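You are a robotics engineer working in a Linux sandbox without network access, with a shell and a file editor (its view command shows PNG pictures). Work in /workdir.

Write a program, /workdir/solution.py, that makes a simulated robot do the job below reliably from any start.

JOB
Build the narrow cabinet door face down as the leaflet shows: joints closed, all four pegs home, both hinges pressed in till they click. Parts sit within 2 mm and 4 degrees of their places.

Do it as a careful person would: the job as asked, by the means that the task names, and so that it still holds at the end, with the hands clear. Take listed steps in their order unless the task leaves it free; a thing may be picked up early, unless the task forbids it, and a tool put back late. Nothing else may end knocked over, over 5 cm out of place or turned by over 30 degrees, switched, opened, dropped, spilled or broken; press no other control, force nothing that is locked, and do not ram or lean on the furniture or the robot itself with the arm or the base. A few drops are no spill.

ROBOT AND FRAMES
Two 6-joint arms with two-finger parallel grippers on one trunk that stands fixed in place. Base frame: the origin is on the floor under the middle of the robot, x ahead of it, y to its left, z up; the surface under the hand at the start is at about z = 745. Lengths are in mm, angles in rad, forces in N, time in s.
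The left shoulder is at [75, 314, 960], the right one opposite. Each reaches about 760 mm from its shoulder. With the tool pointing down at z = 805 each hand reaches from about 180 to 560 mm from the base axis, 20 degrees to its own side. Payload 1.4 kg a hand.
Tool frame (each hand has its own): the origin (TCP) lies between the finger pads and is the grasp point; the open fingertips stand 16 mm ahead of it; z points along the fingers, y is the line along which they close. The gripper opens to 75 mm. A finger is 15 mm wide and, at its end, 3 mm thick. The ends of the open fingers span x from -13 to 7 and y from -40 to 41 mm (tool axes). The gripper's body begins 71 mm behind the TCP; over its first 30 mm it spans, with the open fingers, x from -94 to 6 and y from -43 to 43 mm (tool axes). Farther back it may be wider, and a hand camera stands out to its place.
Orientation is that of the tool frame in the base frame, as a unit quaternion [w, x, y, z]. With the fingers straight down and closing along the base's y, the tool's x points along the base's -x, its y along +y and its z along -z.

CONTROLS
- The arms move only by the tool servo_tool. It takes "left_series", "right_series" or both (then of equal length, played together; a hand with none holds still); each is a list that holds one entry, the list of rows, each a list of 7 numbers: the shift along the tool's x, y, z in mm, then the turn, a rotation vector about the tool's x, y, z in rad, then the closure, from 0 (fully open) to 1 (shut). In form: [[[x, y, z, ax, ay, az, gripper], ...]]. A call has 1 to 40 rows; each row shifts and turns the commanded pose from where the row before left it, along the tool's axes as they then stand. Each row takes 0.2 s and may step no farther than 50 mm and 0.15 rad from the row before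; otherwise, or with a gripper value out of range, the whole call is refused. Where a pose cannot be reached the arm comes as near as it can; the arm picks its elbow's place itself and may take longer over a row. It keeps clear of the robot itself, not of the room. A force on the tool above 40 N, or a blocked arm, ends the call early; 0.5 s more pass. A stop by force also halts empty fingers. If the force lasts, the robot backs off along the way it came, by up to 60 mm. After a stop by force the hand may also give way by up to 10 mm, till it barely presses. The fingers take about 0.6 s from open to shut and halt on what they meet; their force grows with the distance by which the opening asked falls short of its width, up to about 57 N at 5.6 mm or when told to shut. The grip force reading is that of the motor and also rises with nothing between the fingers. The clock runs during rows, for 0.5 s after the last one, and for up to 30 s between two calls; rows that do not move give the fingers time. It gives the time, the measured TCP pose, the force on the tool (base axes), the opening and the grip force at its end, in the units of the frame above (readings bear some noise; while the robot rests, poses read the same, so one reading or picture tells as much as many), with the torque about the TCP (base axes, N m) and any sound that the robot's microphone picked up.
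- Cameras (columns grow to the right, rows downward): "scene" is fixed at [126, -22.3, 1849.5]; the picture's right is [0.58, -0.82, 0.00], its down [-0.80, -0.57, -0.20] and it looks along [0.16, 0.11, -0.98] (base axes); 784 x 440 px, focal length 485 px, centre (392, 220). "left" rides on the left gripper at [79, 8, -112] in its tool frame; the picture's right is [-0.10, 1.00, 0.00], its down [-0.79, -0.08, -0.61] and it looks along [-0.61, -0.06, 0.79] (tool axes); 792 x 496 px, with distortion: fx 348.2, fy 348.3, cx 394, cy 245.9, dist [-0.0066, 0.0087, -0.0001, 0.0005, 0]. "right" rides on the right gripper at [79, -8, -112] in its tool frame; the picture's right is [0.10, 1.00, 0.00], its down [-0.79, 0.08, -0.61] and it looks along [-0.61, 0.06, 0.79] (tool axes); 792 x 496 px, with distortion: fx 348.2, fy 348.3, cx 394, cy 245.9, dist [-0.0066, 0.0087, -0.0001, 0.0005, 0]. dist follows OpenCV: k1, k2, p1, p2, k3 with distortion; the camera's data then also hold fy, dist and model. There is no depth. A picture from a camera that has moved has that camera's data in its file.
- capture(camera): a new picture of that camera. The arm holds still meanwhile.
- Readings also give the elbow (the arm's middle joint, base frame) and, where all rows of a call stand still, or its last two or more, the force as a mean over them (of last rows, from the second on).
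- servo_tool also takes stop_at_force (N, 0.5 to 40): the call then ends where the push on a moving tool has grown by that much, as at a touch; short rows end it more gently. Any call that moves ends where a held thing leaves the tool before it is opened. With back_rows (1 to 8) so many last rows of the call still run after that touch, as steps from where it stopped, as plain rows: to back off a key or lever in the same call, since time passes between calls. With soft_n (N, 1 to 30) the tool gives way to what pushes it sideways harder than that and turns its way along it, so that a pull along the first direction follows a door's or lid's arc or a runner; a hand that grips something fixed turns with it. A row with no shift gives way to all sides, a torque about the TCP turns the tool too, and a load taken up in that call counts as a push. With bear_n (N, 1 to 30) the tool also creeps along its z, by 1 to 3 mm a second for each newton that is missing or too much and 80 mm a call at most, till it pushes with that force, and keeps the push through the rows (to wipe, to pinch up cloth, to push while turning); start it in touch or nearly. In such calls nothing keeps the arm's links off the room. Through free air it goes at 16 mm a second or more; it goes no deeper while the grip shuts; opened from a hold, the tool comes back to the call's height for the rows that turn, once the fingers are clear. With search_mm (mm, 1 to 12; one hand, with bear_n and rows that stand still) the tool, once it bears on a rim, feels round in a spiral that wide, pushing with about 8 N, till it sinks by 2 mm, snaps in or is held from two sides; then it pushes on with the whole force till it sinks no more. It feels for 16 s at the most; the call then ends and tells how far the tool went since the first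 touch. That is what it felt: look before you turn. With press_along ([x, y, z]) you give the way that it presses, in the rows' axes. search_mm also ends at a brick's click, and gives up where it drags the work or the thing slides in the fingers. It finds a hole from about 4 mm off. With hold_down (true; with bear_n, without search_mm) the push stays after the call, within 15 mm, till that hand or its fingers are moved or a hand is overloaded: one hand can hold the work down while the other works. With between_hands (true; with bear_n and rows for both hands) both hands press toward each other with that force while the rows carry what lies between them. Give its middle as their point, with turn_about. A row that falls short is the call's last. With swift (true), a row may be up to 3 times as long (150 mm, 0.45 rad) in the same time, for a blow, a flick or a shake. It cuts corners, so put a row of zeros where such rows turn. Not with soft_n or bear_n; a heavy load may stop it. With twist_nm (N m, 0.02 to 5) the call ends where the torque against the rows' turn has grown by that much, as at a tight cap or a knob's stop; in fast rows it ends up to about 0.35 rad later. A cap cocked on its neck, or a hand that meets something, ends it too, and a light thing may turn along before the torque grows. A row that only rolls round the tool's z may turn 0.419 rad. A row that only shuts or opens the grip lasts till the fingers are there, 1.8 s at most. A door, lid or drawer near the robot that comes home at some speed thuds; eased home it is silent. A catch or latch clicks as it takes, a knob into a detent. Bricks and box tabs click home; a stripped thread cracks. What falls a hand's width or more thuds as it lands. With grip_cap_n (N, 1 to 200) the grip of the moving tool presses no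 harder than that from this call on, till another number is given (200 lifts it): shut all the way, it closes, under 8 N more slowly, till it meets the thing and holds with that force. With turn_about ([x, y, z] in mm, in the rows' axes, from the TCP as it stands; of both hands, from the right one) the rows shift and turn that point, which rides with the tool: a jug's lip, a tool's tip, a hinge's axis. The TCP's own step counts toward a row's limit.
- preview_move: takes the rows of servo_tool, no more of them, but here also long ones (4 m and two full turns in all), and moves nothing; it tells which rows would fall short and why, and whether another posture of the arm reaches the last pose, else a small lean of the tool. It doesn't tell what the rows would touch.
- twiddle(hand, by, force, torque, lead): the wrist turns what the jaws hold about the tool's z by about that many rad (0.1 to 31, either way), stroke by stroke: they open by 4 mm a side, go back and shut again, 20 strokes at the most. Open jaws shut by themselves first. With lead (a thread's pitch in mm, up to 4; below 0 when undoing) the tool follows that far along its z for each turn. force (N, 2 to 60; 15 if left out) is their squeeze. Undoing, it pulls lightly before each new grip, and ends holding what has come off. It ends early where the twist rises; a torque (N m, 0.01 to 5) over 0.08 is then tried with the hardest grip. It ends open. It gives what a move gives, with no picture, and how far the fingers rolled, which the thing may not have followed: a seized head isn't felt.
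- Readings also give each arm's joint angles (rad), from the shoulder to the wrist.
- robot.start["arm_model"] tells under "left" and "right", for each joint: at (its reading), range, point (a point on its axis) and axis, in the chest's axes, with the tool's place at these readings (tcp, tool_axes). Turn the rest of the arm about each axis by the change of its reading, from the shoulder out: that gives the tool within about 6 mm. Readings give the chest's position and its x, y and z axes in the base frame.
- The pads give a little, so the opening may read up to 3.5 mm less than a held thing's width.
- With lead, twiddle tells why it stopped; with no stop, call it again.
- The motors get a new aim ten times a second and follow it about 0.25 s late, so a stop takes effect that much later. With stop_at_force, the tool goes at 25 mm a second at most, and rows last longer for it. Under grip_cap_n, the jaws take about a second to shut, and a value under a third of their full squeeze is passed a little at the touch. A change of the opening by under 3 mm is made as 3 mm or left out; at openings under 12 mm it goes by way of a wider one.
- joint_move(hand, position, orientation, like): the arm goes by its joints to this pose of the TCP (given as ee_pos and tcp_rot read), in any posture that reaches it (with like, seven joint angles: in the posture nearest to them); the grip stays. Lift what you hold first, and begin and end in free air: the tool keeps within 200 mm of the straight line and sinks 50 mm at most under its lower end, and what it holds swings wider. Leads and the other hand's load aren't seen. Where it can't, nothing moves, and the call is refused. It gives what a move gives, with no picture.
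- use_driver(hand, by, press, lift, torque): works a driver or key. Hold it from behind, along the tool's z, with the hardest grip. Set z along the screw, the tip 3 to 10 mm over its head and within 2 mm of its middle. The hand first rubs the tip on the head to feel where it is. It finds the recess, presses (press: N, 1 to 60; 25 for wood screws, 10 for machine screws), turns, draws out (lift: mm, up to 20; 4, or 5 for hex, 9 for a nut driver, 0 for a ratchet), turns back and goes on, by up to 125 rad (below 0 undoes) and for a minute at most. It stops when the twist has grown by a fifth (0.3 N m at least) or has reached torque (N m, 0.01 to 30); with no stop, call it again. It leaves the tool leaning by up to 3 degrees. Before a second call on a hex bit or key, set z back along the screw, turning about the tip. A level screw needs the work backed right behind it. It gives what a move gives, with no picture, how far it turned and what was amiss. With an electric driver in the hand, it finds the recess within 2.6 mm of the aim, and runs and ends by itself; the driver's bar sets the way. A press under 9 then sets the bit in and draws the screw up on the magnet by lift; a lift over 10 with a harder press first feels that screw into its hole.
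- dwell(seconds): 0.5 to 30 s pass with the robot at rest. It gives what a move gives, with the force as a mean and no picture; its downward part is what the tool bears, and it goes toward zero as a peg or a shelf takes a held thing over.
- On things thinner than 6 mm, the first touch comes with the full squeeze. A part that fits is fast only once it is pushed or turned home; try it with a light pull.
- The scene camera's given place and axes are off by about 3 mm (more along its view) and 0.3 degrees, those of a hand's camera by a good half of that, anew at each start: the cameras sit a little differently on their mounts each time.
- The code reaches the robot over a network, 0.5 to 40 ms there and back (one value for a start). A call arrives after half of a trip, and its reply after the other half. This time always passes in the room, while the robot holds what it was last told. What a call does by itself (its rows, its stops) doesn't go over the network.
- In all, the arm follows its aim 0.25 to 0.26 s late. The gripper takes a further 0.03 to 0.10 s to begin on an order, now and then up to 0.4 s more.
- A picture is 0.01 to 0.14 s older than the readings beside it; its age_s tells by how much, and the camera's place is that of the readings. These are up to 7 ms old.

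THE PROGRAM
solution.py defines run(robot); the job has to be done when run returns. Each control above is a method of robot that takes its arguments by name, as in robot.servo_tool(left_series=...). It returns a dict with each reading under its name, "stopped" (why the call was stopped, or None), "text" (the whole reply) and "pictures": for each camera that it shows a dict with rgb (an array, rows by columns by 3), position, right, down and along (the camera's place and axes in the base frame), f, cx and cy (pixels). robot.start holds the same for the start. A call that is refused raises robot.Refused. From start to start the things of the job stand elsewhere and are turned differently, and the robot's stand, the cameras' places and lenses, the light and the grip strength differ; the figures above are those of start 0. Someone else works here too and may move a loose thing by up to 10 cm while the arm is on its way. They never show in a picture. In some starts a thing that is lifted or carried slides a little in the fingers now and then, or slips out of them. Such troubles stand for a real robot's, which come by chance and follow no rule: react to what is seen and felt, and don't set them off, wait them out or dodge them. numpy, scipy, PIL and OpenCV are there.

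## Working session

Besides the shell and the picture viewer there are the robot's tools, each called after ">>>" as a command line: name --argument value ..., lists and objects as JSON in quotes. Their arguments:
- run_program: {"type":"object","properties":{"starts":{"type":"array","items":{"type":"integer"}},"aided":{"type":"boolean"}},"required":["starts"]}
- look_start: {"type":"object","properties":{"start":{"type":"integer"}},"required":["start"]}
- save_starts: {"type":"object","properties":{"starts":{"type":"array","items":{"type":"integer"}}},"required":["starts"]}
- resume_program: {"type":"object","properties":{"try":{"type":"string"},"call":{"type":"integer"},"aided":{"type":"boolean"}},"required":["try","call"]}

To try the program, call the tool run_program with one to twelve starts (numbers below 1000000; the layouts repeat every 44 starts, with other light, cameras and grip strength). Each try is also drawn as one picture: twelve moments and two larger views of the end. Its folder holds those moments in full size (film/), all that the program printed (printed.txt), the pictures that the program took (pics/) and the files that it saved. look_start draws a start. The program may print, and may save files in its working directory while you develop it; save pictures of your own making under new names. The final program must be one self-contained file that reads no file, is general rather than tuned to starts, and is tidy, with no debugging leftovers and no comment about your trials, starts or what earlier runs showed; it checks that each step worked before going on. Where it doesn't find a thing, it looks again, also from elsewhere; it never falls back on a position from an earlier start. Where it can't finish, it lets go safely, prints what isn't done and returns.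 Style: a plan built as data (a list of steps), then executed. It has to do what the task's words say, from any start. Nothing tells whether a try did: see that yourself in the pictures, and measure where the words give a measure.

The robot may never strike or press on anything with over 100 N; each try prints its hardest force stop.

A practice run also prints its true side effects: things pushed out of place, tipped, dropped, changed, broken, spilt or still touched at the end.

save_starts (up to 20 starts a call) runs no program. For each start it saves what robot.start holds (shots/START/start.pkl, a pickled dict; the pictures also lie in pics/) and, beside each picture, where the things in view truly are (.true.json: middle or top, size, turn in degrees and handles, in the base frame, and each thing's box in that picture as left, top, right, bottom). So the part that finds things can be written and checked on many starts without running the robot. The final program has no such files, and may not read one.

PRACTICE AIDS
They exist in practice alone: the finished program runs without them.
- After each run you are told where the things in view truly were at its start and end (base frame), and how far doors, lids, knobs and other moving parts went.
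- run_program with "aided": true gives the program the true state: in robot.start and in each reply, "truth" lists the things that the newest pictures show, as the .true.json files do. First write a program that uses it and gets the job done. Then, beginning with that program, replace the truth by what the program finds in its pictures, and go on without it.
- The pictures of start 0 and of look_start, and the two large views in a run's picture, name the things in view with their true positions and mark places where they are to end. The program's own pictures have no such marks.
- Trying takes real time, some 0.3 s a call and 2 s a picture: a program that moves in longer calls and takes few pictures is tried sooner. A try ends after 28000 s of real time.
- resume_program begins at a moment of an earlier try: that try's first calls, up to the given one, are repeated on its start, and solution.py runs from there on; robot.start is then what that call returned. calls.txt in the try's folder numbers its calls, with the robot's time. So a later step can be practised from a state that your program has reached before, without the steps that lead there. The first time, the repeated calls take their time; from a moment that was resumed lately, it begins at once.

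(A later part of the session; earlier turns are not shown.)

```bash
cd /workdir; cat src/p9_job.py
```

```text
from p8_hands import *
# ---------------------------------------------------------------- the job

DOOR_ZONE = Body([box((-185, 30), (-168, 168), (0, 80))], 10)
MOST_TRIES = 12
PANEL_PLAY = 2.0
PUSHED = variances(5, 2, 0.1, 0.001, 0.001, 0.02)
HOPS = ((0, 0), (-1.2, 0), (0, 0), (1.2, 0), (-0.5, 1.2), (-0.5, -1.2), (-2.5, 0), (0, 0))
IN_HOLE = variances(0.6, 0.6, 1, 0.02, 0.02, 0.001)


class Job(Hands):
    def __init__(self, robot):
        super().__init__(robot, door_parts())
        self.bored, self.plain, self.panel = self.things[:3]
        self.rails, self.hinges, self.pegs = self.things[3:5], self.things[5:7], self.things[7:]
        self.views, self.passed, self.tries, self.left = [], set(), collections.Counter(), []
        self.stands, self.frame_y, self.panel_range = collections.deque(AROUND), None, np.array([-PANEL_PLAY, PANEL_PLAY])

    def on_bench(self, x, y, z=10.0):
        return apply(self.bench.T, (x, y, z))

    def first_look(self, arm):
        """Looks for the bored stile from high above, before anything is known of the arm's errors."""
        side = SIDE[arm.hand]
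        guesses = [at(x, y, BOARD_Z, yaw) for x in (440, 500, 560, 620) for y in (-80, 50, 180) for yaw in (-0.08, 0, 0.08)]
        for x, y, z, pitch in ((370, 40 + 90 * side, 940, -25), (340, 40 + 30 * side, 980, -12), (420, 40 + 150 * side, 970, -32)):
            self.travel(arm, inverse(arm.hand, pose(ry(pitch * DEG) @ DOWN, (x, y, z))))
            view = self.picture(arm)
            fit = locate(view, BORED_STILE, guesses, variances(60, 60, 40, 0.12, 0.12, 0.12), 90, (), 12)
            fit = refine(view, BORED_STILE, fit.T, fit.T, variances(60, 60, 40, 0.12, 0.12, 0.12), (), (12, 8, 5, 3, 2, 2))
            if fit.score < 0.65 or fit.shown < 0.5:
                continue
            if not self.bored.known:
                self.chart.put(self.bored, at(*fit.T[:2, 3], BOARD_Z, yaw_of(fit.T)), FLAT + variances(60, 60, 0, 0, 0, 0))
                self.chart.tie(self.bench, self.bored, variances(1, 1, 0.05, 0.0003, 0.0003, 0.003))
                self.bored.known = self.bench.known = True
            self.chart.update(view, self.bored, fit)
            self.measure(view, self.bench)
            return
        raise Setback('the bored stile is not to be seen')

    def calibrate(self, hand):
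        arm = self.arms[hand == 'left']
        side = SIDE[hand]
        self.first_look(arm)
        views = []
        for y, distance, toward in ((40, 300, (-0.5, -0.4, 0.8)), (100, 260, (-0.4, 0.5, 0.8)), (0, 240, (-0.8, 0.2, 0.55))):
            views.append(self.look_at(self.on_bench(0, y * side), distance, arms=[arm], toward=unit(np.array(toward) * (1, side, 1)), unlike=views))
        spots = {'left': ((-190, 120), (-190, 340), (0, 360)), 'right': ((-190, -130), (-190, -300), (-50, -290))}[hand]
        for x, y in spots:
            self.views.append(self.look_at(self.on_bench(x, y), 330, arms=[arm], toward=unit(np.array([-0.3, 0, 1.0]))))

    def survey(self):
        for hand in ('right', 'left'):
            self.calibrate(hand)
        for peg, (x, y) in zip(self.pegs, PEG_STORE):
            self.chart.tie(peg, self.bench, variances(1, 1, 0.3, 0.01, 0.01, 0.001), at(x, y))
            peg.known, peg.missed, peg.sure = True, False, True
        for thing in [self.panel, self.plain] + self.rails + self.hinges:
            self.spot(self.views, thing)
        self.views = []

    def refresh(self):
        """Finds what has gone missing; nothing is fitted while a thing that was seen before lies nobody knows where."""
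        for thing in self.things:
            if thing.missed and not thing.seat and not self.find(thing) and thing.sure:
                thing.missed = True
                self.tries[self.left[0]] += 3
                raise Setback('the %s is lost' % thing.name)

    def loose(self, things):
        """Those of the things that are still to be fitted; if none of them has been found, they are sought anew."""
        things = [thing for thing in things if not thing.joined]
        found = [thing for thing in things if thing.known] or [thing for thing in things[:1] if self.find(thing)]
        if not found:
            self.tries[self.left[0]] += 3
            raise Setback('the %s is not to be found' % things[0].name)
        return found

    def choice(self, things, seat, reach):
        """The one of several like things that has entered this joint, or else the loose ones."""
        return [thing for thing in things if thing.joined and np.linalg.norm(self.off(thing, seat)[:2]) < reach] or self.loose(things)

    def in_door(self, T):
        return inv(self.bored.T) @ T

    def stir(self):
        """Allows for the door having been pushed, and its parts against each other."""
        parts = [self.bored] + [thing for thing in self.resting() if thing.joined and not thing.seat]
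        self.chart.jolt(parts, STIRRED)
        for thing in parts:
            self.chart.loosen(thing, STIRRED / 9)

    def review(self, thing):
        """Looks at a thing from above after it was pushed."""
        thing.missed = thing not in self.inspect(thing, 200).seen

    def report(self):
        note('door', *['%s %s %.1f;' % (t.name[:3], self.in_door(t.T)[:3, 3].round(1), yaw_of(self.in_door(t.T)) / DEG) for t in self.things if t.joined and not t.seat], 'stile', (inv(self.bench.T) @ self.bored.T)[:3, 3].round(1))

    def make_room(self, xs, ys, *but):
        zone = Body([box(xs, ys, (0, 80))], 10)
        for thing in self.resting(self.bored, *but):
            if not thing.joined and clearance(thing.shape, thing.T, zone, self.bench.T, 1) < 0:
                self.move_aside(thing, (DOOR_ZONE, zone))

    @staticmethod
    def off(thing, seat):
        """How far a thing lies from a seat, along the axes of the seat's base."""
        return gap(seat.offset, inv(seat.base.T) @ thing.T)

    def miss(self, things, seats, *tolerance):
        """How many tolerances the best placed of the things lies from the nearest of the seats."""
        return min([np.inf] + [abs(self.off(thing, seat) / tolerance).max() for thing in things if thing.known for seat in seats])

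    # ---- the bored stile

    def bored_miss(self):
        if self.panel.seat:
            return 0.0
        return self.miss([self.bored], [Place(self.bench, at(x=2))], 7, 12, 3, 0.05, 0.05, 0.035)

    def lay_bored(self):
        self.make_room((-62, 30), (-168, 168))
        if self.miss(self.loose([self.bored]), [Place(self.bench, at(x=-12))], 18, 11, 3, 0.05, 0.05, 0.12) > 1:
            arm, (place,) = self.fetch([self.bored], [[Place(self.bench, at(x=-12))]])
            self.set_down(arm, place, place)
        x = (inv(self.bench.T) @ self.bored.T)[0, 3]
        self.push(Place(self.bench, at(x - 26)), 19, 8 - x, 5)
        self.chart.tie(self.bored, self.bench, PUSHED, at(x=5))
        self.review(self.bored)

    # ---- the rails

    def rail_seat(self, side):
        return Place(self.bored, at(-50, 124 * side, 0, np.pi * (side < 0)))

    def rail_miss(self, side):
        return self.miss(self.rails, [self.rail_seat(side)], 1.6, 1.5, 2, 0.05, 0.05, 0.035)

    def fit_rail(self, side):
        seat = self.rail_seat(side)
        rail = min(self.choice(self.rails, seat, 60), key=lambda rail: np.linalg.norm(self.off(rail, seat)[:2]))
        before, tip = seat.moved(-32, -2 * side), (52 * side, 0, 9.5)
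        if not rail.joined:
            self.make_room((-145, -26), (80 * side, 168 * side), rail)
        views = []
        while rail.facing < 1.2 and not rail.joined and len(views) < 4:
            side_on = rail.T[:3, 1] * (-1) ** len(views) * -np.sign(rail.T[0, 1] + 1e-9)
            views.append(self.inspect(rail, 170, side_on + UP, views))
        arm, _ = self.fetch([rail], [[seat] if rail.joined else [before, seat]])
        if not rail.joined:
            self.lower(arm, before)
            self.steer(arm, before.moved(z=1.2), tip, (1.5, 0.7, 0.7, 0.012, 0.012, 0.01))
        rail.joined, ahead = True, self.bored.T[:3, 0]
        for outward in (0.3, 0.9, -0.4, 1.6):
            if self.off(rail, seat)[0] < -18:
                arm.straight(self.tool_for(arm, seat.moved(-25, self.off(rail, seat)[1])), 3.0, free=False, pace=4.0)
                self.stir()
                self.steer(arm, seat.moved(-25, outward * side), tip, (1.5, 0.5, 1.2, 0.015, 0.015, 0.012), free=False)
            self.shove(arm, self.tool_for(arm, seat.moved(7, outward * side)), ahead, 5, apply(arm.hold, tip))
            arm.ease(ahead)
            self.stir()
            self.check_load(arm)
            note('depth', self.off(rail, seat))
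            if self.off(rail, seat)[0] > -3:
                break
        self.let_go(arm, WIDE)
        self.report()
        tell('rail', 'bored')

    # ---- the panel

    def panel_seats(self):
        return [Place(self.bored, at(-50, 0, 0, yaw)) for yaw in (0, np.pi)]

    def panel_miss(self):
        return self.miss([self.panel], self.panel_seats(), 2.5, 15, 2, 0.05, 0.05, 0.03)

    def enter_panel(self):
        self.make_room((-162, -26), (-112, 112), self.panel)
        goals = [[seat.moved(-60), seat.moved(-22)] for seat in self.panel_seats()]
        arm, (before, inside) = self.fetch([self.panel] if self.panel.joined else self.loose([self.panel]), goals)
        if self.panel.joined:
            arm.straight(self.tool_for(arm, before.moved(z=0.5)), 4.0, free=False, pace=6.0)
        else:
            self.lower(arm, before)
        self.steer(arm, before.moved(z=1.2), (0, 0, 9), (1.5, 0.7, 0.7, 0.004, 0.012, 0.008))
        ahead = self.bored.T[:3, 0]
        arm.straight(self.tool_for(arm, before.moved(z=-0.5)), free=False)
        self.panel.joined = True
        self.shove(arm, self.tool_for(arm, inside.moved(z=-0.5)), ahead, 3, arm.hold[:3, 3], enough=2, play=2.2)
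        arm.ease(ahead)
        self.stir()
        self.let_go(arm, 6)
        self.report()
        tell('rail', 'bored', 'panel')

    def lagging_end(self, thing):
        """The x of that end of a long part which is farther from the fence, and its side."""
        ends = apply(self.in_door(thing.T), np.outer((-0.83, 0.83), (0, thing.shape.high[1], 0)))
        x, y, _ = min(ends, key=lambda end: end[0])
        return x, np.sign(y)

    def has_entered(self, thing, x):
        return thing.joined and not thing.missed and self.lagging_end(thing)[0] > x

    def is_stuck(self):
        """Whether pushing has been tried so often that the part had better be drawn out and entered anew."""
        return self.tries[self.left[0]] % 4 == 0 and not any(peg.joined for peg in self.pegs)

    def push_home(self, thing, x, beyond, most):
        """Pushes a part that has entered its joints on to x, and beyond that if the door gives way."""
        T, (half, _, height) = self.in_door(thing.T), thing.shape.high
        self.push(Place(self.bored, at(T[0, 3] - half, T[1, 3])), height, x - T[0, 3] + beyond, most)
        self.chart.tie(thing, self.bored, PUSHED, at(x, np.clip(T[1, 3], -2, 2), 0, np.pi * (T[0, 0] < 0)))
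        self.stir()
        self.review(thing)
        self.report()
        tell('rail', 'stile', 'panel')

    def fit_panel(self):
        if not self.has_entered(self.panel, -85) or self.is_stuck() and not self.plain.joined:
            self.enter_panel()
        if self.has_entered(self.panel, -85):
            self.push_home(self.panel, -50, 0.3, 4)

    # ---- the plain stile

    def plain_seat(self):
        return Place(self.bored, at(-100, 0, 0, np.pi))

    def plain_miss(self):
        return self.miss([self.plain], [self.plain_seat()], 1.4, 2, 2, 0.05, 0.05, 0.01)

    def tips(self):
        """The y of the rails' free tenons, the right one first."""
        return np.sort([apply(T, (-52 * np.sign(T[0, 0]), 0, 0))[1] for T in (self.in_door(rail.T) for rail in self.rails)])

    def enter_plain(self):
        """Sets the plain stile on both tenons, or else leaves it loose in front of them.

        A tenon that lies too far outward butts on the stile's edge, one too far inward on the floor of its groove.
        """
        self.make_room((-182, -74), (-160, 160), self.plain)
        goal = [self.plain_seat().moved(x) for x in (-32, -22)]
        arm, _ = self.fetch([self.plain] if self.plain.joined else self.loose([self.plain]), [goal])
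        if self.plain.joined:
            arm.straight(self.tool_for(arm, goal[0].moved(z=0.5)), 4.0, free=False, pace=6.0)
        else:
            self.lower(arm, goal[0])
        note('tips', self.tips())
        before, inside = (place.moved(y=self.tips().mean()) for place in goal)
        self.steer(arm, before.moved(z=1.2), (0, 0, 9), (1.5, 0.4, 0.7, 0.005, 0.012, 0.005))
        ahead = self.bored.T[:3, 0]
        self.plain.joined, aside, step = True, 0.0, 0.0
        for _ in range(6):
            arm.settle(self.tool_for(arm, before.moved(2, aside, 0.3)), (1.5, 0.4, 0.8, 0.006, 0.015, 0.006), arm.hold[:3, 3], free=False)
            self.shove(arm, self.tool_for(arm, inside.moved(6, aside, -0.6)), ahead, 4, arm.hold[:3, 3], enough=1)
            arm.ease(ahead)
            self.stir()
            self.check_load(arm)
            self.report()
            x, side = self.lagging_end(self.plain)
            if x > -119.5:
                return self.let_go(arm, 5, before.moved(self.in_door(self.plain.T)[0, 3] + 132))
            way = side if x < -124.5 else -side
            step = -0.6 * step if way * step < 0 else 1.5 * way
            aside += step
            note('aside', x, side, aside)
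        arm.straight(self.tool_for(arm, before.moved(-10, aside, 0.3)), 4.0, free=False, pace=6.0)
        self.plain.joined = False
        self.let_go(arm, 5)
        self.chart.loosen(self.plain, NUDGED)
        self.review(self.plain)

    def fit_plain(self):
        inner = self.rails + [self.panel]
        if not self.has_entered(self.plain, -119.5) or self.is_stuck():
            for thing in inner:
                if thing.seat:
                    self.chart.tie(thing, self.bored, STIRRED, thing.seat.offset)
                    thing.seat = None
            right, left = self.tips()
            if abs(left - right - 248) > (3.2, 1.5, 9)[self.tries[self.left[0]] % 3] and not self.plain.joined:
                self.fit_rail(1 if abs(left - 124) > abs(right + 124) else -1)
            self.enter_plain()
        if self.has_entered(self.plain, -120.5):
            for thing in inner:
                seats = self.panel_seats() if thing is self.panel else [self.rail_seat(side) for side in (1, -1)]
                thing.seat = min(seats, key=lambda seat: np.linalg.norm(self.off(thing, seat)))
            self.push_home(self.plain, -100, 8, 12)

    # ---- pegs and hinges

    def find_hole(self, arm, seat, rim, twist, hops):
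        """Sets the load's end into its hole, whose rim lies so high over the seat; tries around, most along the line of sight."""
        thing = arm.load
        note('hold', arm.hand, arm.hold[:3, 3], rotvec(arm.tool[:3, :3] @ DOWN) / DEG)
        self.lower(arm, seat.moved(z=rim + 1), 16)
        for far, aside in HOPS[:hops]:
            fall, sight = arm.fall(arm.hold[:3, 3]), unit((thing.T - arm.tool @ self.chart.mount[arm.hand])[:3, 3] * (1, 1, 0))
            hole = seat.moved(*(far * sight + aside * np.cross(UP, sight)) @ seat.base.T[:3, :3])
            over = hole.moved(*(rim * UP - 3 * fall) @ seat.base.T[:3, :3])
            self.steer(arm, over, (0, 0, 0), (0.35, 0.35, 1.2, 0.02, 0.02, twist), fall)
            note('over', self.off(thing, over), arm.hold[:3, 3], np.sqrt(np.diag(thing.slack))[:3])
            arm.stoop(self.off(thing, seat)[2] - rim + 3, arm.hold[:3, 3])
            note('stooped', self.off(thing, seat), arm.force)
            self.shove(arm, self.tool_for(arm, hole.moved(z=rim - 7)), -UP, 4, arm.hold[:3, 3], 2.5)
            arm.ease(-UP)
            self.check_load(arm)
            note('touch', self.off(thing, seat), arm.hold[:3, 3])
            if self.off(thing, seat)[2] < rim - 3:
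                thing.joined = True
                return
            arm.straight(raised(arm.tool, 3), free=False)
        raise Setback('the %s does not find its hole' % thing.name)

    def seated_miss(self, things, seat):
        return 0.0 if any(thing.seat and np.linalg.norm(self.off(thing, seat)[:3]) < 1 for thing in things) else np.inf

    def peg_seat(self, stile, side):
        return Place(self.bored, at(-12, 124 * side, 3)) if stile == 'bored' else Place(self.plain, at(-12, -124 * side, 3))

    def peg_miss(self, *hole):
        return self.seated_miss(self.pegs, self.peg_seat(*hole))

    def gauge_peg(self, peg, seat):
        """Looks how high a peg stands in its hole; one that is not there is lost."""
        views, places = [], [seat.moved(z=z) for z in range(0, 17, 2)]
        for side in (0, 0.5, -0.5):
            views.append(self.look_at(apply(seat.T, (0, 0, 30)), 190, toward=unit(np.array([-0.7, side, 1])), unlike=views))
            fits = [refine(views[-1], PEG, place.T, place.T, IN_HOLE, self.screens(views[-1], peg), (3, 2)) for place in places]
            fit = max(fits, key=lambda fit: fit.merit)
            height = gap(seat.T, fit.T)[2]
            note('gauged', height, np.array([fit.merit for fit in fits]))
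            tell('peg')
            if fit.merit > 0.72:
                peg.seat = seat.moved(z=height * (height > 1.5))
                return
        peg.T, peg.seat, peg.joined = peg.T, None, False
        self.make_sure(peg, False, 'is not in its hole')

    def press_peg(self, arm, seat):
        """Presses the held peg down its hole, drawing the stile toward the rail; returns how high it still stands."""
        for force in (7, 13, 19, 26):
            self.shove(arm, self.tool_for(arm, seat.moved(-0.8, 0, -3)), -UP, 4, arm.hold[:3, 3], 3.0)
            arm.press(force, arm.hold[:3, 3])
            arm.ease(-UP, 0)
            self.stir()
            self.check_load(arm)
            height = self.off(arm.load, seat)[2]
            note('pressed', force, self.off(arm.load, seat), arm.hold[:3, 3])
            if height < 1.5 or height > 7 and force > 7:
                break
        return height

    def fit_peg(self, *hole):
        seat = self.peg_seat(*hole)
        pegs, askew = self.choice(self.pegs, seat, 10), self.off(self.plain, self.plain_seat())
        if pegs[0].joined or 124 * abs(askew[5]) - askew[0] > 0.9:
            self.push_home(self.plain, -100, 8, 12)
        if pegs[0].joined:
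            self.gauge_peg(pegs[0], seat)
            if self.peg_miss(*hole) < 1:
                return
        low = 9 * all(tilt_of(peg.T) > 1 for peg in pegs)
        goals = [[Place(seat.base, seat.offset @ at(z=z, yaw=yaw * DEG)) for z in (20, low)] for yaw in range(0, 360, 360 if pegs[0].joined else 15)]
        arm, (over, _) = self.fetch(pegs, goals)
        peg, turned, height = arm.load, over.moved(z=-20), 8.0
        if not peg.joined:
            self.find_hole(arm, turned, 16, 0.05, 8)
        try:
            if not low or self.room(hand_body(arm.opening), self.tool_for(arm, turned), self.clutter(), 1) > 0:
                height = self.press_peg(arm, turned)
        finally:
            peg.seat = seat.moved(z=max(height, 2))
        self.let_go(arm, SNUG)
        self.gauge_peg(peg, seat)

    def hinge_seat(self, side):
        return Place(self.bored, at(3.5, 62 * side, 8))

    def hinge_miss(self, side):
        return self.seated_miss(self.hinges, self.hinge_seat(side))

    def fit_hinge(self, side):
        seat = self.hinge_seat(side)
        arm, _ = self.fetch(self.choice(self.hinges, seat, 15), [[seat.moved(z=15), seat]])
        hinge, arm.heard = arm.load, ''
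        if not hinge.joined:
            self.find_hole(arm, seat, 11, 0.012, 4)
        try:
            self.shove(arm, self.tool_for(arm, seat.moved(z=-2)), -UP, 4, arm.hold[:3, 3], 3.0)
            for force in (10, 16, 22, 27, 32, 37, 42):
                if not arm.clicked and -arm.force[2] < 34 and self.off(hinge, seat)[2] > -14:
                    arm.press(force, arm.hold[:3, 3])
                    note('press', force, self.off(hinge, seat), arm.force, arm.heard, arm.reply['stopped'])
        finally:
            hinge.seat = seat if arm.clicked else None
        arm.ease(-UP)
        self.stir()
        if not hinge.seat:
            self.check_load(arm)
            arm.straight(self.tool_for(arm, seat.moved(z=25)), 3.0, free=False, pace=6.0)
            hinge.joined = False
            raise Setback('the hinge does not click')
        self.let_go(arm, SNUG)
        tell('hinge', 'stile')

    # ---- centring the panel, which the closed frame hides

    def centre_miss(self):
        return abs(self.panel_range).max() / 1.1

    def gauge_frame(self):
        """Measures the frame's y on the bench, always from one place. The panel stays on the board till a rail drags it."""
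        self.stir()
        view = self.look_at(self.on_bench(-20, 195), 230, self.bored, arms=self.arms[1:], toward=unit(np.array(self.stands[0])))
        if self.bored not in view.seen or self.bench not in view.seen:
            self.stands.rotate(-1)
            self.frame_y, self.panel_range = None, np.array([-PANEL_PLAY, PANEL_PLAY])
            raise Setback('the door is not to be seen against the bench')
        y = apply(inv(self.bench.T) @ self.bored.T, (-50, 0, 0))[1]
        moved, self.frame_y = 0.0 if self.frame_y is None else y - self.frame_y, y
        self.panel_range = np.clip(self.panel_range - moved, -PANEL_PLAY, PANEL_PLAY)
        note('gauge', y, moved, self.panel_range, self.bench in view.seen)
        tell('stile', 'panel')
        return moved

    def centre_panel(self):
        """Slides the frame till the panel has to lie against one rail, then back by half of its play."""
        self.gauge_frame()
        lost = {1: 0.0, -1: 0.0}
        for _ in range(5):
            if self.centre_miss() > 1:
                doubt = np.ptp(self.panel_range)
                shift = self.panel_range.mean() if doubt < 1.2 else np.copysign(doubt + 0.5, -self.frame_y)
                way = int(np.sign(shift))
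                end = Place(self.bored, at(-50, -150 * way, 0, way * np.pi / 2))
                went = self.push(end, 19, abs(shift) + lost[way], 6, 0.15 if doubt < 1.2 else 0.5)
                self.bored.T, self.plain.T = (at(*end.T[:3, 0] * (went - lost[way])) @ T for T in (self.bored.T, self.plain.T))
                lost[way] = np.clip(went - way * self.gauge_frame(), -2, 3)
                note('slid', shift, went, lost)

    # ---- carrying out a plan

    def attempt(self, action, *args, recoveries=3):
        """Runs an action and returns whether it worked; after a setback, frees the hands."""
        try:
            action(*args)
            return True
        except Exception as trouble:
            print('Setback: %s' % trouble)
            note('SETBACK %s' % trouble, '' if isinstance(trouble, Setback) else 'CRASH ' + __import__('traceback').format_exc())
            height = 160 if isinstance(trouble, OutOfReach) else 90
        if recoveries:
            self.attempt(self.free_hands, height, recoveries=recoveries - 1)
        return False

    def undone(self, plan):
        """The steps from the first one that is not done; one that has passed its check is allowed more slack."""
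        for k, step in enumerate(plan):
            if step.miss(self, *step.args) > (3 if step in self.passed else 1):
                return plan[k:]
            if step not in self.passed: note('PASSED', step.name); checkpoint(step)
            self.passed.add(step)
        return []

    def advance(self, plan):
        self.tries[self.left[0]] += 1
        self.refresh()
        self.left = self.undone(plan)
        for step in self.left[:1]:
            if self.tries[step] < MOST_TRIES:
                note('STEP', step.name, self.tries[step], step.miss(self, *step.args))
                step.do(self, *step.args)

    def execute(self, plan):
        """Works at the first step that is not done, till all are done or one has failed too often; returns the rest."""
        self.left = plan
        if any(self.attempt(self.survey) for _ in range(3)):
            for _ in range(6 * len(plan)):
                if self.left and self.tries[self.left[0]] < MOST_TRIES:
                    self.attempt(self.advance, plan)
        for arm in self.arms:
            any(self.attempt(self.park, arm) for _ in range(2))
        return self.left


Step = collections.namedtuple('Step', 'name miss do args')

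PLAN = [Step('bored stile against the fence', Job.bored_miss, Job.lay_bored, ()),
        Step('left rail', Job.rail_miss, Job.fit_rail, (1,)),
        Step('right rail', Job.rail_miss, Job.fit_rail, (-1,)),
        Step('panel', Job.panel_miss, Job.fit_panel, ()),
        Step('plain stile', Job.plain_miss, Job.fit_plain, ()),
        Step('far left peg', Job.peg_miss, Job.fit_peg, ('bored', 1)),
        Step('far right peg', Job.peg_miss, Job.fit_peg, ('bored', -1)),
        Step('near right peg', Job.peg_miss, Job.fit_peg, ('plain', -1)),
        Step('near left peg', Job.peg_miss, Job.fit_peg, ('plain', 1)),
        Step('left hinge', Job.hinge_miss, Job.fit_hinge, (1,)),
        Step('right hinge', Job.hinge_miss, Job.fit_hinge, (-1,)),
        Step('panel centred', Job.centre_miss, Job.centre_panel, ())]


def run(robot):
    left = Job(robot).execute(PLAN)
    print('Not done: ' + ', '.join(step.name for step in left) if left else 'The door is built.')
```

```bash
cd /workdir; cat src/p5_arm.py src/p7_parts.py
```

```text
from p4_chart import *
# ---------------------------------------------------------------- driving one arm

LEADS = np.array([(-0.9, 6.1), (-3.1, 21.6), (-2.5, 14.4), (0.3, 13.2), (0, 14.8), (-0.7, 13.5)]) / 1000
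LEADS_PER_LOAD = np.array([(0, 0), (-7.9, 20.3), (-5.3, 6.6), (-3, 6), (0, 0), (0, 0)]) / 1000
LEAD_SPREAD = np.array([variances(0.003, 0.002)] * 6)
SCATTER = np.array([0.0015, 0.003, 0.0045, 0.002, 0.0013, 0.002])
PITCHING = np.array([0, 1, 1, 1, 0, 0], bool)
SUBSETS = [np.array(bits, bool) for bits in itertools.product((0, 1), repeat=6)]


class Arm:
    """Moves a soft arm by its joints' aims, which are set ahead of the goal by the friction and by the force wanted."""

    def __init__(self, robot, hand, chart):
        self.robot, self.hand, self.chart = robot, hand, chart
        self.reply = robot.start
        self.q = read_joints(self.reply, hand)
        self.aim, self.strain = self.q.copy(), np.zeros(6)
        self.learnt, self.unsure = np.zeros((6, 2)), LEAD_SPREAD.copy()
        self.closure, self.load, self.hold, self.pinch, self.width = 0.0, None, np.eye(4), np.zeros(3), 0.0
        self.in_step, self.heard = True, ''

    def leads(self, q):
        """Each joint's bias and friction: it comes to rest behind its aim by the one, plus or minus the other."""
        bias, friction = (LEADS + LEADS_PER_LOAD * loads(self.hand, q)[:, None] + self.learnt).T
        return bias, np.maximum(friction, 0.003)

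    @property
    def effort(self):
        """Which way each joint was last driven against its friction, and how far it is strained beyond that."""
        bias, friction = self.leads(self.q)
        lead = self.aim - self.q - bias
        way = np.clip((lead - self.strain) / friction, -1, 1)
        return np.array([way, lead - friction * way])

    @property
    def give(self):
        """How far the true joints lie from their readings by play and flex."""
        errors = self.chart.errors[self.hand]
        return (np.array([errors[PLAY], errors[FLEX]]) * self.effort).sum(0)

    @property
    def tool(self):
        return self.chart.tool(self.hand, self.q, self.effort)

    @property
    def opening(self):
        return self.reply[self.hand + '_opening']

    @property
    def holds(self):
        """Whether the fingers stand as far apart as they did on the load."""
        return self.load is not None and self.opening > self.width - 2.5

    @property
    def clicked(self):
        return 'snap' in self.heard or 'click' in self.heard

    @property
    def force(self):
        """What the tool presses with."""
        return -np.array(self.reply.get(self.hand + '_mean force', self.reply[self.hand + '_ft_force']))

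    def presses(self, times=1.0):
        """Whether the force is so many times more than friction and a load can account for."""
        return abs(self.force[2]) > 3.5 * times or np.linalg.norm(self.force[:2]) > 5.5 * times

    def joints(self, T, margin=0.06):
        """The joints for the true tool pose T, or None where that leaves too little room to press and correct."""
        q = self.chart.joints(self.hand, T)
        if q is None or q[2] < 0.5 or (q < JOINT_LOW + margin).any() or (q > JOINT_HIGH - margin).any():
            return None
        return q

    def take_in(self, reply):
        q = read_joints(reply, self.hand)
        self.chart.travelled(self.hand, np.linalg.norm(q - self.q))
        self.reply, self.q = reply, q
        self.heard += str(reply.get('heard') or '')
        if self.load:
            self.load.T = self.tool @ self.hold

    def send(self, aims, rest=2, pace=35.0, **options):
        """Plays the aims as rows; returns whether all of them ran."""
        rows, here = [], forward(self.hand, self.aim)
        for aim in aims:
            start, aim = self.aim, np.clip(aim, JOINT_LOW + 0.005, JOINT_HIGH - 0.005)
            move = gap(here, forward(self.hand, aim))
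            count = int(max(np.linalg.norm(move[:3]) / pace, np.linalg.norm(move[3:]) / 0.11, abs(aim - start).max() / 0.15)) + 1
            for k in range(1, count + 1):
                there = forward(self.hand, start + (aim - start) * k / count)
                step = inv(here) @ there
                rows.append([*map(float, step[:3, 3]), *map(float, rotvec(step)), self.closure])
                here = there
            self.aim = aim
        rows += [[0.0] * 6 + [self.closure]] * rest
        for first in range(0, len(rows), 40):
            self.take_in(self.robot.servo_tool(**{self.hand + '_series': [rows[first:first + 40]]}, **options))
            if self.reply['stopped'] or 'out of reach' in self.reply['text']:
                self.lose_aim()
                return False
        return True

    def lose_aim(self):
        self.aim, self.in_step = self.q.copy(), False
        self.strain, self.learnt = np.zeros(6), np.zeros((6, 2))

    def resync(self, anyway=False):
        """Makes the commanded pose known again after a stop; the hand has to be in free air."""
        if self.in_step and not anyway:
            return
        T = forward(self.hand, self.q)
        x, y, z, w = Rotation.from_matrix(T[:3, :3]).as_quat()
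        aim = self.q.copy()
        try:
            self.take_in(self.robot.joint_move(hand=self.hand, position=T[:3, 3].tolist(), orientation=[w, x, y, z],
                                               like=self.reply[self.hand + '_joint angles']))
        except self.robot.Refused:
            return
        self.aim, self.in_step = aim, True
        self.strain, self.learnt = np.zeros(6), np.zeros((6, 2))

    def grip(self, opening, rest=4):
        self.closure = float(np.clip(1 - opening / 75, 0, 1))
        self.send([], rest)

    def strain_for(self, force, point):
        """How far the aims have to lead for the tool to press with force at a point of the tool frame."""
        return self.rates(point)[:3].T @ np.array(force, float) / 1000 / STIFFNESS

    def follow(self, path, force=(0, 0, 0), point=(0, 0, 0), free=True, rest=2, pace=35.0, calm=False):
        """Runs along a list of joint positions, pressing with force; in free air it learns the friction.

        With calm, the pitching joints that are not to move are left to their friction, so that no jitter shifts them.
        """
        play, spring = self.chart.errors[self.hand][PLAY], 1 - self.chart.errors[self.hand][FLEX]
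        before, last, way = self.q.copy(), self.q + self.give, np.zeros(6)
        old, aims, (bias, friction) = self.strain, [], self.leads(self.q)
        aim = self.q + bias + np.clip(self.aim - spring * old - self.q - bias, -friction, friction) * ~(PITCHING & calm)
        self.strain = self.strain_for(force, point) + (self.strain_for(UP * self.load.weight, self.hold[:3, 3]) if self.load else 0)
        for k, q in enumerate(path):
            moves = abs(q - last) > 0.0012
            way, last = np.where(moves, np.sign(q - last), way), np.where(moves, q, last)
            bias, friction = self.leads(q)
            aim = np.where(moves, q + (friction - play) * way + bias, aim)
            aims.append(aim + spring * (old + (self.strain - old) * min(1, (k + 1) / min(len(path), 4))))
        if not self.send(aims, rest, pace):
            reason = self.reply['stopped'] or 'the pose is out of reach'
            note('stopped', self.reply['text'][:300])
            trouble = Setback if 'left the tool' in reason else Blocked if self.reply['stopped'] or not free else OutOfReach
            raise trouble('the %s arm was stopped: %s' % (self.hand, reason))
        trace(self, way, before, free)
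        if free and self.presses(2.2):
            raise Setback('the %s hand has met something' % self.hand)
        if free and not self.presses():
            self.learn(way, self.q - before)

    def learn(self, way, moved):
        """A Kalman filter for each joint's bias and friction, fed with how far it has come to rest behind its aim."""
        kept = np.exp(-3 * np.linalg.norm(moved) - 0.08)
        self.learnt *= (kept if self.in_step else 1, kept)
        self.unsure = kept ** 2 * self.unsure + (1 - kept ** 2) * LEAD_SPREAD * (1 if self.in_step else 4, 1)
        bias, friction = self.leads(self.q)
        miss = np.clip(self.aim - self.strain - self.q - bias - friction * way, -0.015, 0.015)
        H = np.c_[np.ones(6), way] * ((way != 0) & ((abs(moved) > 0.002) | (miss * way > 0)))[:, None]
        PH = np.einsum('jab,jb->ja', self.unsure, H)
        gain = PH / ((PH * H).sum(1) + 0.003 ** 2)[:, None]
        self.unsure -= gain[:, :, None] * PH[:, None]
        self.learnt += gain * miss[:, None]

    def line(self, T, start=None, step=8.0):
        """The joint positions along the straight way to the true tool pose T."""
        start = self.tool if start is None else start
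        move = gap(start, T)
        count = int(max(np.linalg.norm(move[:3]) / step, np.linalg.norm(move[3:]) / (0.005 * step))) + 1
        path = [self.joints(nudge(start, move * k / count), 0.01) for k in range(1, count + 1)]
        if any(q is None for q in path):
            raise OutOfReach('the %s arm cannot reach that far' % self.hand)
        return path

    def straight(self, T, step=8.0, **how):
        self.follow(self.line(T, step=step), **how)

    def press(self, force, point):
        """Bears down with force from where the tool stands; a soft arm that does so may count as blocked."""
        with contextlib.suppress(Blocked):
            self.follow([self.q + self.give] * 4, -UP * force, point, free=False, rest=3)

    def ease(self, way, back=0.6):
        """Stops pressing along way."""
        self.straight(at(*-back * way) @ self.tool, free=False, pace=12.0)
        self.unburden()

    def unburden(self):
        """Draws the aims back till the tool hardly presses, so that nothing jumps when it comes free."""
        for again in range(7):
            if not self.presses(1.3):
                return
            if again:
                self.learnt[:, 0] -= 0.8 * self.strain_for(self.force, (0, 0, 0))
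                self.in_step = False
            self.strain = np.zeros(6)
            self.send([self.q + self.leads(self.q)[0]], pace=12.0)

    def miss(self, T, point=(0, 0, 0)):
        tool = self.tool
        return np.r_[apply(T, point) - apply(tool, point), rotvec(T[:3, :3] @ tool[:3, :3].T)]

    def rates(self, point):
        """How a point of the tool moves with each joint."""
        return jacobian(self.hand, self.q + self.chart.errors[self.hand][OFFSETS], point)

    def fall(self, point):
        """How a point of the tool moves for each mm that the shoulder alone lowers it."""
        return self.rates(point)[:3, 1] / -self.rates(point)[2, 1]

    def stoop(self, drop, point):
        """Lowers a point of the tool gently by the shoulder alone, so that it stays on a known arc."""
        floor = apply(self.tool, point)[2] - min(drop, 10)
        for extra in (0, 2, 5):
            left = apply(self.tool, point)[2] - floor
            if left > 0.8 and not self.presses(1.3):
                self.follow([self.q + self.give + np.eye(6)[1] * (left + extra) / -self.rates(point)[2, 1]], free=False, pace=4.0, calm=True)

    def astray(self, T, tolerance, point, way=UP):
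        """The miss in tolerances, and the weights that give it; the first two are taken across way."""
        weights = np.eye(6)
        weights[:2, 2] = -way[:2] / way[2]
        weights /= np.array(tolerance, float)[:, None]
        return weights @ self.miss(T, point), weights

    def settle(self, T, tolerance, point=(0, 0, 0), way=UP, tries=7, **how):
        """Corrects until a point of the tool is within tolerance of its place, by as few and as fine joints as will do."""
        for k in range(tries):
            miss, weights = self.astray(T, tolerance, point, way)
            if abs(miss).max() <= 1 + 0.2 * k:
                return
            if (abs(miss) > np.maximum(1, np.repeat((4, 0.04), 3) / tolerance)).any():
                self.straight(T, point=point, **how)
                continue
            J = weights @ self.rates(point)
            scatter = SCATTER / np.where(PITCHING, max(np.sin(self.q[2] - 0.24), 0.2), 1)
            options = []
            for used in SUBSETS[1:]:
                A = J[:, used]
                step = np.zeros(6)
                step[used] = np.linalg.solve(A.T @ A + 100 * np.eye(used.sum()), A.T @ miss)
                step /= max(1, abs(step).max() / 0.04)
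                options.append((np.sum((miss - J @ step) ** 2) + 0.3 * np.sum((A * scatter[used]) ** 2), step))
            step = min(options, key=lambda option: option[0])[1]
            self.follow([self.q + self.give + step], point=point, pace=6.0, calm=True, **how)
from p6_shop import *
# ---------------------------------------------------------------- the parts and how they are gripped

PEG_LYING = pose(ry(np.pi / 2), (0, 0, 3.75))


class Grip:
    """A tool pose in a part's frame, with the part's width between the fingers; slant is how level the camera's sight of it is."""

    def __init__(self, yaw, pitch, centre, depth, width, cost, frame=np.eye(4)):
        R = rz(yaw) @ ry(pitch) @ DOWN
        self.T = frame @ pose(R, np.array(centre) + R @ (depth * FINGER_AXIS - FINGERTIP))
        self.width, self.cost, self.slant = width, cost, np.linalg.norm(unit(apply(self.T, (79, 0, -112)))[:2])


def flat_grips(yaw, width, height, shifts, most=40, clear=3.0, cost=0.0, frame=np.eye(4)):
    """Grips from above, leaning by most degrees at most, on a part that lies on the board, with the fingertips just clear of that."""
    grips = []
    for flip, pitch, shift in itertools.product((0, np.pi), np.arange(-most, most + 1, 10) * DEG, shifts):
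        depth = (height - clear - 6.5 * abs(np.sin(pitch))) / -(ry(pitch) @ DOWN @ FINGER_AXIS)[2]
        grips.append(Grip(yaw + flip, pitch, rz(yaw) @ (shift, 0, height), depth, width, cost + (pitch / 0.6) ** 2 + (shift / 30) ** 2, frame))
    return grips


def hinge_grips():
    """Grips on the hinge's arm, and across its cup for where the arm cannot be got at."""
    holds = ((58, 11), (58, 5), (66, 4), (50, 5), (42, 6.5), (34, 5), (47, 1.5))
    grips = [Grip(flip, pitch * DEG, (1, 0, height), depth, 16, (11 - depth) / 10 + (depth < 4))
             for flip in (0, np.pi) for pitch in range(-150, 151, 10) for height, depth in holds]
    grips += [Grip(flip, pitch * DEG, (0, 0, 3), 3, 35, 5) for flip in (0, np.pi) for pitch in range(-130, 131, 10)]
    return [grip for grip in grips if clearance(hand_body(grip.width + 4), grip.T, HINGE, np.eye(4)) > 1.0]


def peg_grips():
    """Grips on the peg's upper end, some so slanting that they take it lying; and plain ones to lay it elsewhere."""
    holds = [(pitch, 31, 7 - abs(pitch) / 25, (pitch / 35) ** 2) for pitch in range(-50, 51, 10)]
    holds += [(side * pitch, 29, depth, 4) for side in (1, -1) for pitch, depth in ((45, -2.2), (52, -1.2), (60, -0.3))]
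    grips = [Grip(yaw * DEG, pitch * DEG, (0, 0, height), depth, 8, cost) for yaw in range(0, 360, 15) for pitch, height, depth, cost in holds]
    middle = inv(PEG_LYING) @ at(x=18)
    grips += flat_grips(0, 8, 4, (0, -12, 12), 30, 2.2, 1, middle)
    return grips + [grip for yaw in (78, 90, 102) for grip in flat_grips(yaw * DEG, 36, 4, (-5, 0, 5), 10, 2.2, 5 + (yaw != 90), middle)]


def door_parts():
    def around(span, step):
        return np.arange(0, span, step) * DEG

    level = np.eye(4)
    stile = flat_grips(np.pi / 2, 52, 10, (0, -20, 20, -40, 40))
    rail = flat_grips(0, 52, 10, (0,)) + [Grip(yaw, pitch * DEG, (0, 0, 19), 4.5 - abs(pitch) / 12, 48, 6)
                                          for yaw in (np.pi / 2, -np.pi / 2) for pitch in (-20, 0, 20)]
    rail += flat_grips(0, 34, 9.5, (-41, 41), 30, cost=8)
    hinge, hinge_rests = hinge_grips(), [(level, around(360, 30)), (FLANGE_DOWN, around(360, 15))]
    peg, peg_rests = peg_grips(), [(level, [0]), (PEG_LYING, around(180, 10) + np.pi / 2)]
    parts = [Thing('bored stile', BORED_STILE, 0.5, 1.5, [(level, around(360, 4))], 2, stile),
             Thing('plain stile', PLAIN_STILE, 0.4, 1.6, [(level, around(360, 4))], 2, stile),
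             Thing('panel', PANEL, 0.5, 0.6, [(level, around(360, 5))], 1, flat_grips(np.pi / 2, 59, 9, (0, -20, 20)))]
    parts += [Thing('rail', RAIL, 0.47, 0.3, [(level, around(180, 12))], 2, rail) for _ in range(2)]
    parts += [Thing('hinge', HINGE, 0.3, 0.6, hinge_rests, 1, hinge, [(FLANGE_UP, around(360, 15))]) for _ in range(2)]
    return parts + [Thing('peg', PEG, 0.45, 0.0, peg_rests, 1, peg) for _ in range(4)]
```

```bash
cd /workdir; awk -F'[][]' '$2>=131 && $2<=256' runs/045_start320/notes.txt | grep -v shove | cut -c1-260; cat show.py; cat off.py
```

```text
[131] door rai [-49.9 124.4  -0.1] 0.1; stile [ 5.8 -0.5  0. ]
[131] TRUTH boredsti [456, 95, 763] y0 t0; doorrai [406, 220, 763] y0 t0; doorrai [218, -241, 763] y17 t0;
[131] PASSED left rail
[131] ckpt s1 call 131
[131] STEP right rail 0 142.81
[131] fetch rail right 25.86 False [-237.57 -338.21    0.26] 0.32 grip [41.43  0.   19.5 ] [-0.17  0.   -0.98]
[142] took rail right True 33.00 [ 0.97  0.18 -0.34 -0.06 -0.03  0.63]
[154] fetch rail right 0.86 True [-133.92  -58.72    0.  ] 0.05 grip [ 3.   -0.   19.68] [-0.17  0.   -0.98]
[164] took rail right True 51.20 [-0.84  0.74  0.3   0.25 -0.32 -0.25]
[165] stopped time: 320.8
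left_ee_pos: [253.6, 335.3, 1001.3]
[165] SETBACK the right arm was stopped: stopped in row 7 (right hand): the arm was blocked; the commanded pose is now the measured one 
[176] STEP right rail 1 74.74
[178] fetch rail right 3.18 True [-136.21  -61.57    0.02] 0.04 grip [ 4.69 -0.   20.15] [-0.34  0.   -0.94]
[186] took rail right True 51.20 [ 0.06  0.05  0.59 -0.12 -0.18  0.03]
[218] depth [-1.55  0.18  1.35 -0.    0.    0.  ]
[221] door rai [-49.7 124.2  -0.2] 0.1; rai [ -51.1 -123.9    0.1] -179.6; stile [ 6.  -0.7  0. ]
[221] TRUTH boredsti [456, 95, 763] y0 t0; doorrai [406, 220, 763] y0 t0; doorrai [406, -29, 763] y180 t0;
[221] PASSED right rail
[221] ckpt s2 call 221
[221] STEP panel 0 18.96
[221] fetch panel right 4.33 True [ -50.42 -284.47    0.18] 0.01 grip [-0.   -4.73 20.15] [ 0.    0.34 -0.94]
[228] took panel right True 57.80 [ 0.36 -0.7  -0.34 -0.14 -0.24  0.  ]
[250] stopped time: 446.3
left_ee_pos: [253.8, 335.0, 1001.3]
[250] SETBACK the right arm was stopped: stopped in row 5 (right hand): the arm was blocked; the commanded pose is now the measured one 
[252] stopped time: 450.7
left_ee_pos: [253.8, 335.0, 1001.3]
[252] SETBACK the right arm was stopped: stopped in row 11 (right hand): the arm was blocked; the commanded pose is now the measured one 
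[255] STEP panel 1 8.46
[255] push left 70 [ 0.26  0.   -0.97] [-12.48   0.    20.8 ]
left_ee_pos: [254.5, 334.7, 1002.8]
"""show.py run n1 n2 ... [-s scale] [-c cols] [-k crop] [-p plain]: overlays of logged views"""
import sys,pickle,argparse
sys.path.insert(0,'/workdir/src')
from p9_job import *
from dev import draw,mont
SH={'bored stile':BORED_STILE,'plain stile':PLAIN_STILE,'panel':PANEL,'rail':RAIL,'hinge':HINGE,'peg':PEG,'bench':BENCH}
def shots(run): return pickle.load(open(f'/workdir/runs/{run}/log.pkl','rb'))['shots']
def view_of(s):
    p=dict(s['pic']); p['rgb']=cv2.imdecode(p['rgb'],1) if p['rgb'].ndim<3 else p['rgb']
    v=View(p,s['opening']); v.camera,v.tool,v.arm,v.q,v.effort=s['camera'],s['tool'],s['arm'],s['q'],s.get('effort'); v.seen={}; v.load=[]; return v
if __name__=='__main__':
    a=argparse.ArgumentParser();a.add_argument('run');a.add_argument('n',nargs='*',type=int);a.add_argument('-c',type=int,default=2);a.add_argument('-s',type=float,default=1);a.add_argument('-k');a.add_argument('-p',action='store_true');a.add_argument('-l',nargs=2,type=int)
    a=a.parse_args(); S=shots(a.run)
    if not a.n:
        for s in S:
            if not a.l or a.l[0]<=s['n']<=a.l[1]: print(s['n'],s['arm'][0],' '.join('%s%s:%s'%('*'*h,n[:3],'%.2f'%sc if sc else '-') for n,T,sc,h in s['things'] if sc or h))
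    else:
        ims=[]
        for n in a.n:
            s=min(S,key=lambda s:abs(s['n']-n)); v=view_of(s)
            im=draw(v,[] if a.p else [(SH[nm],T,(255,200,0) if h else (0,255,0) if sc else (0,0,255)) for nm,T,sc,h in s['things'] if nm!='bench' or sc],a.s,[int(x) for x in a.k.split(',')] if a.k else None)
            cv2.putText(im,str(s['n']),(3,16),0,0.6,(0,255,255),2); ims.append(im)
        mont(ims,'/workdir/v/a.png',min(a.c,len(ims)))
from devrun import *
import devrun
class Dummy:
    start={}; Refused=Exception
def ck(path): return begin(Dummy(),'/workdir/runs/'+path+'.ckpt')[0]
def at_call(run,ck_,n):
    """state of a run at a picture, roughly: chart from the checkpoint, places from the shot"""
    J=ck(run+'/'+ck_); L=pickle.load(open(f'/workdir/runs/{run}/log.pkl','rb'))
    s=max((s for s in L['shots'] if s['n']<=n and s['things']),key=lambda s:s['n']); r=[r for k,_,r in L['log'] if k<=s['n']][-1]
    for a in J.arms: a.reply=r; a.q=read_joints(r,a.hand); a.aim=a.q+a.leads(a.q)[0]; a.load=None
    left=[t for t in J.things+[J.bench] if t.known]
    for name,T,sc,h in s['things']:
        t=next((t for t in left if t.name==name),None)
        if t is None: continue
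        left.remove(t); t.T=T
        if h: a=J.arms[s['arm']=='left']; a.load=t; a.hold=inv(s['tool'])@T; a.width=a.opening
    return J,s
```

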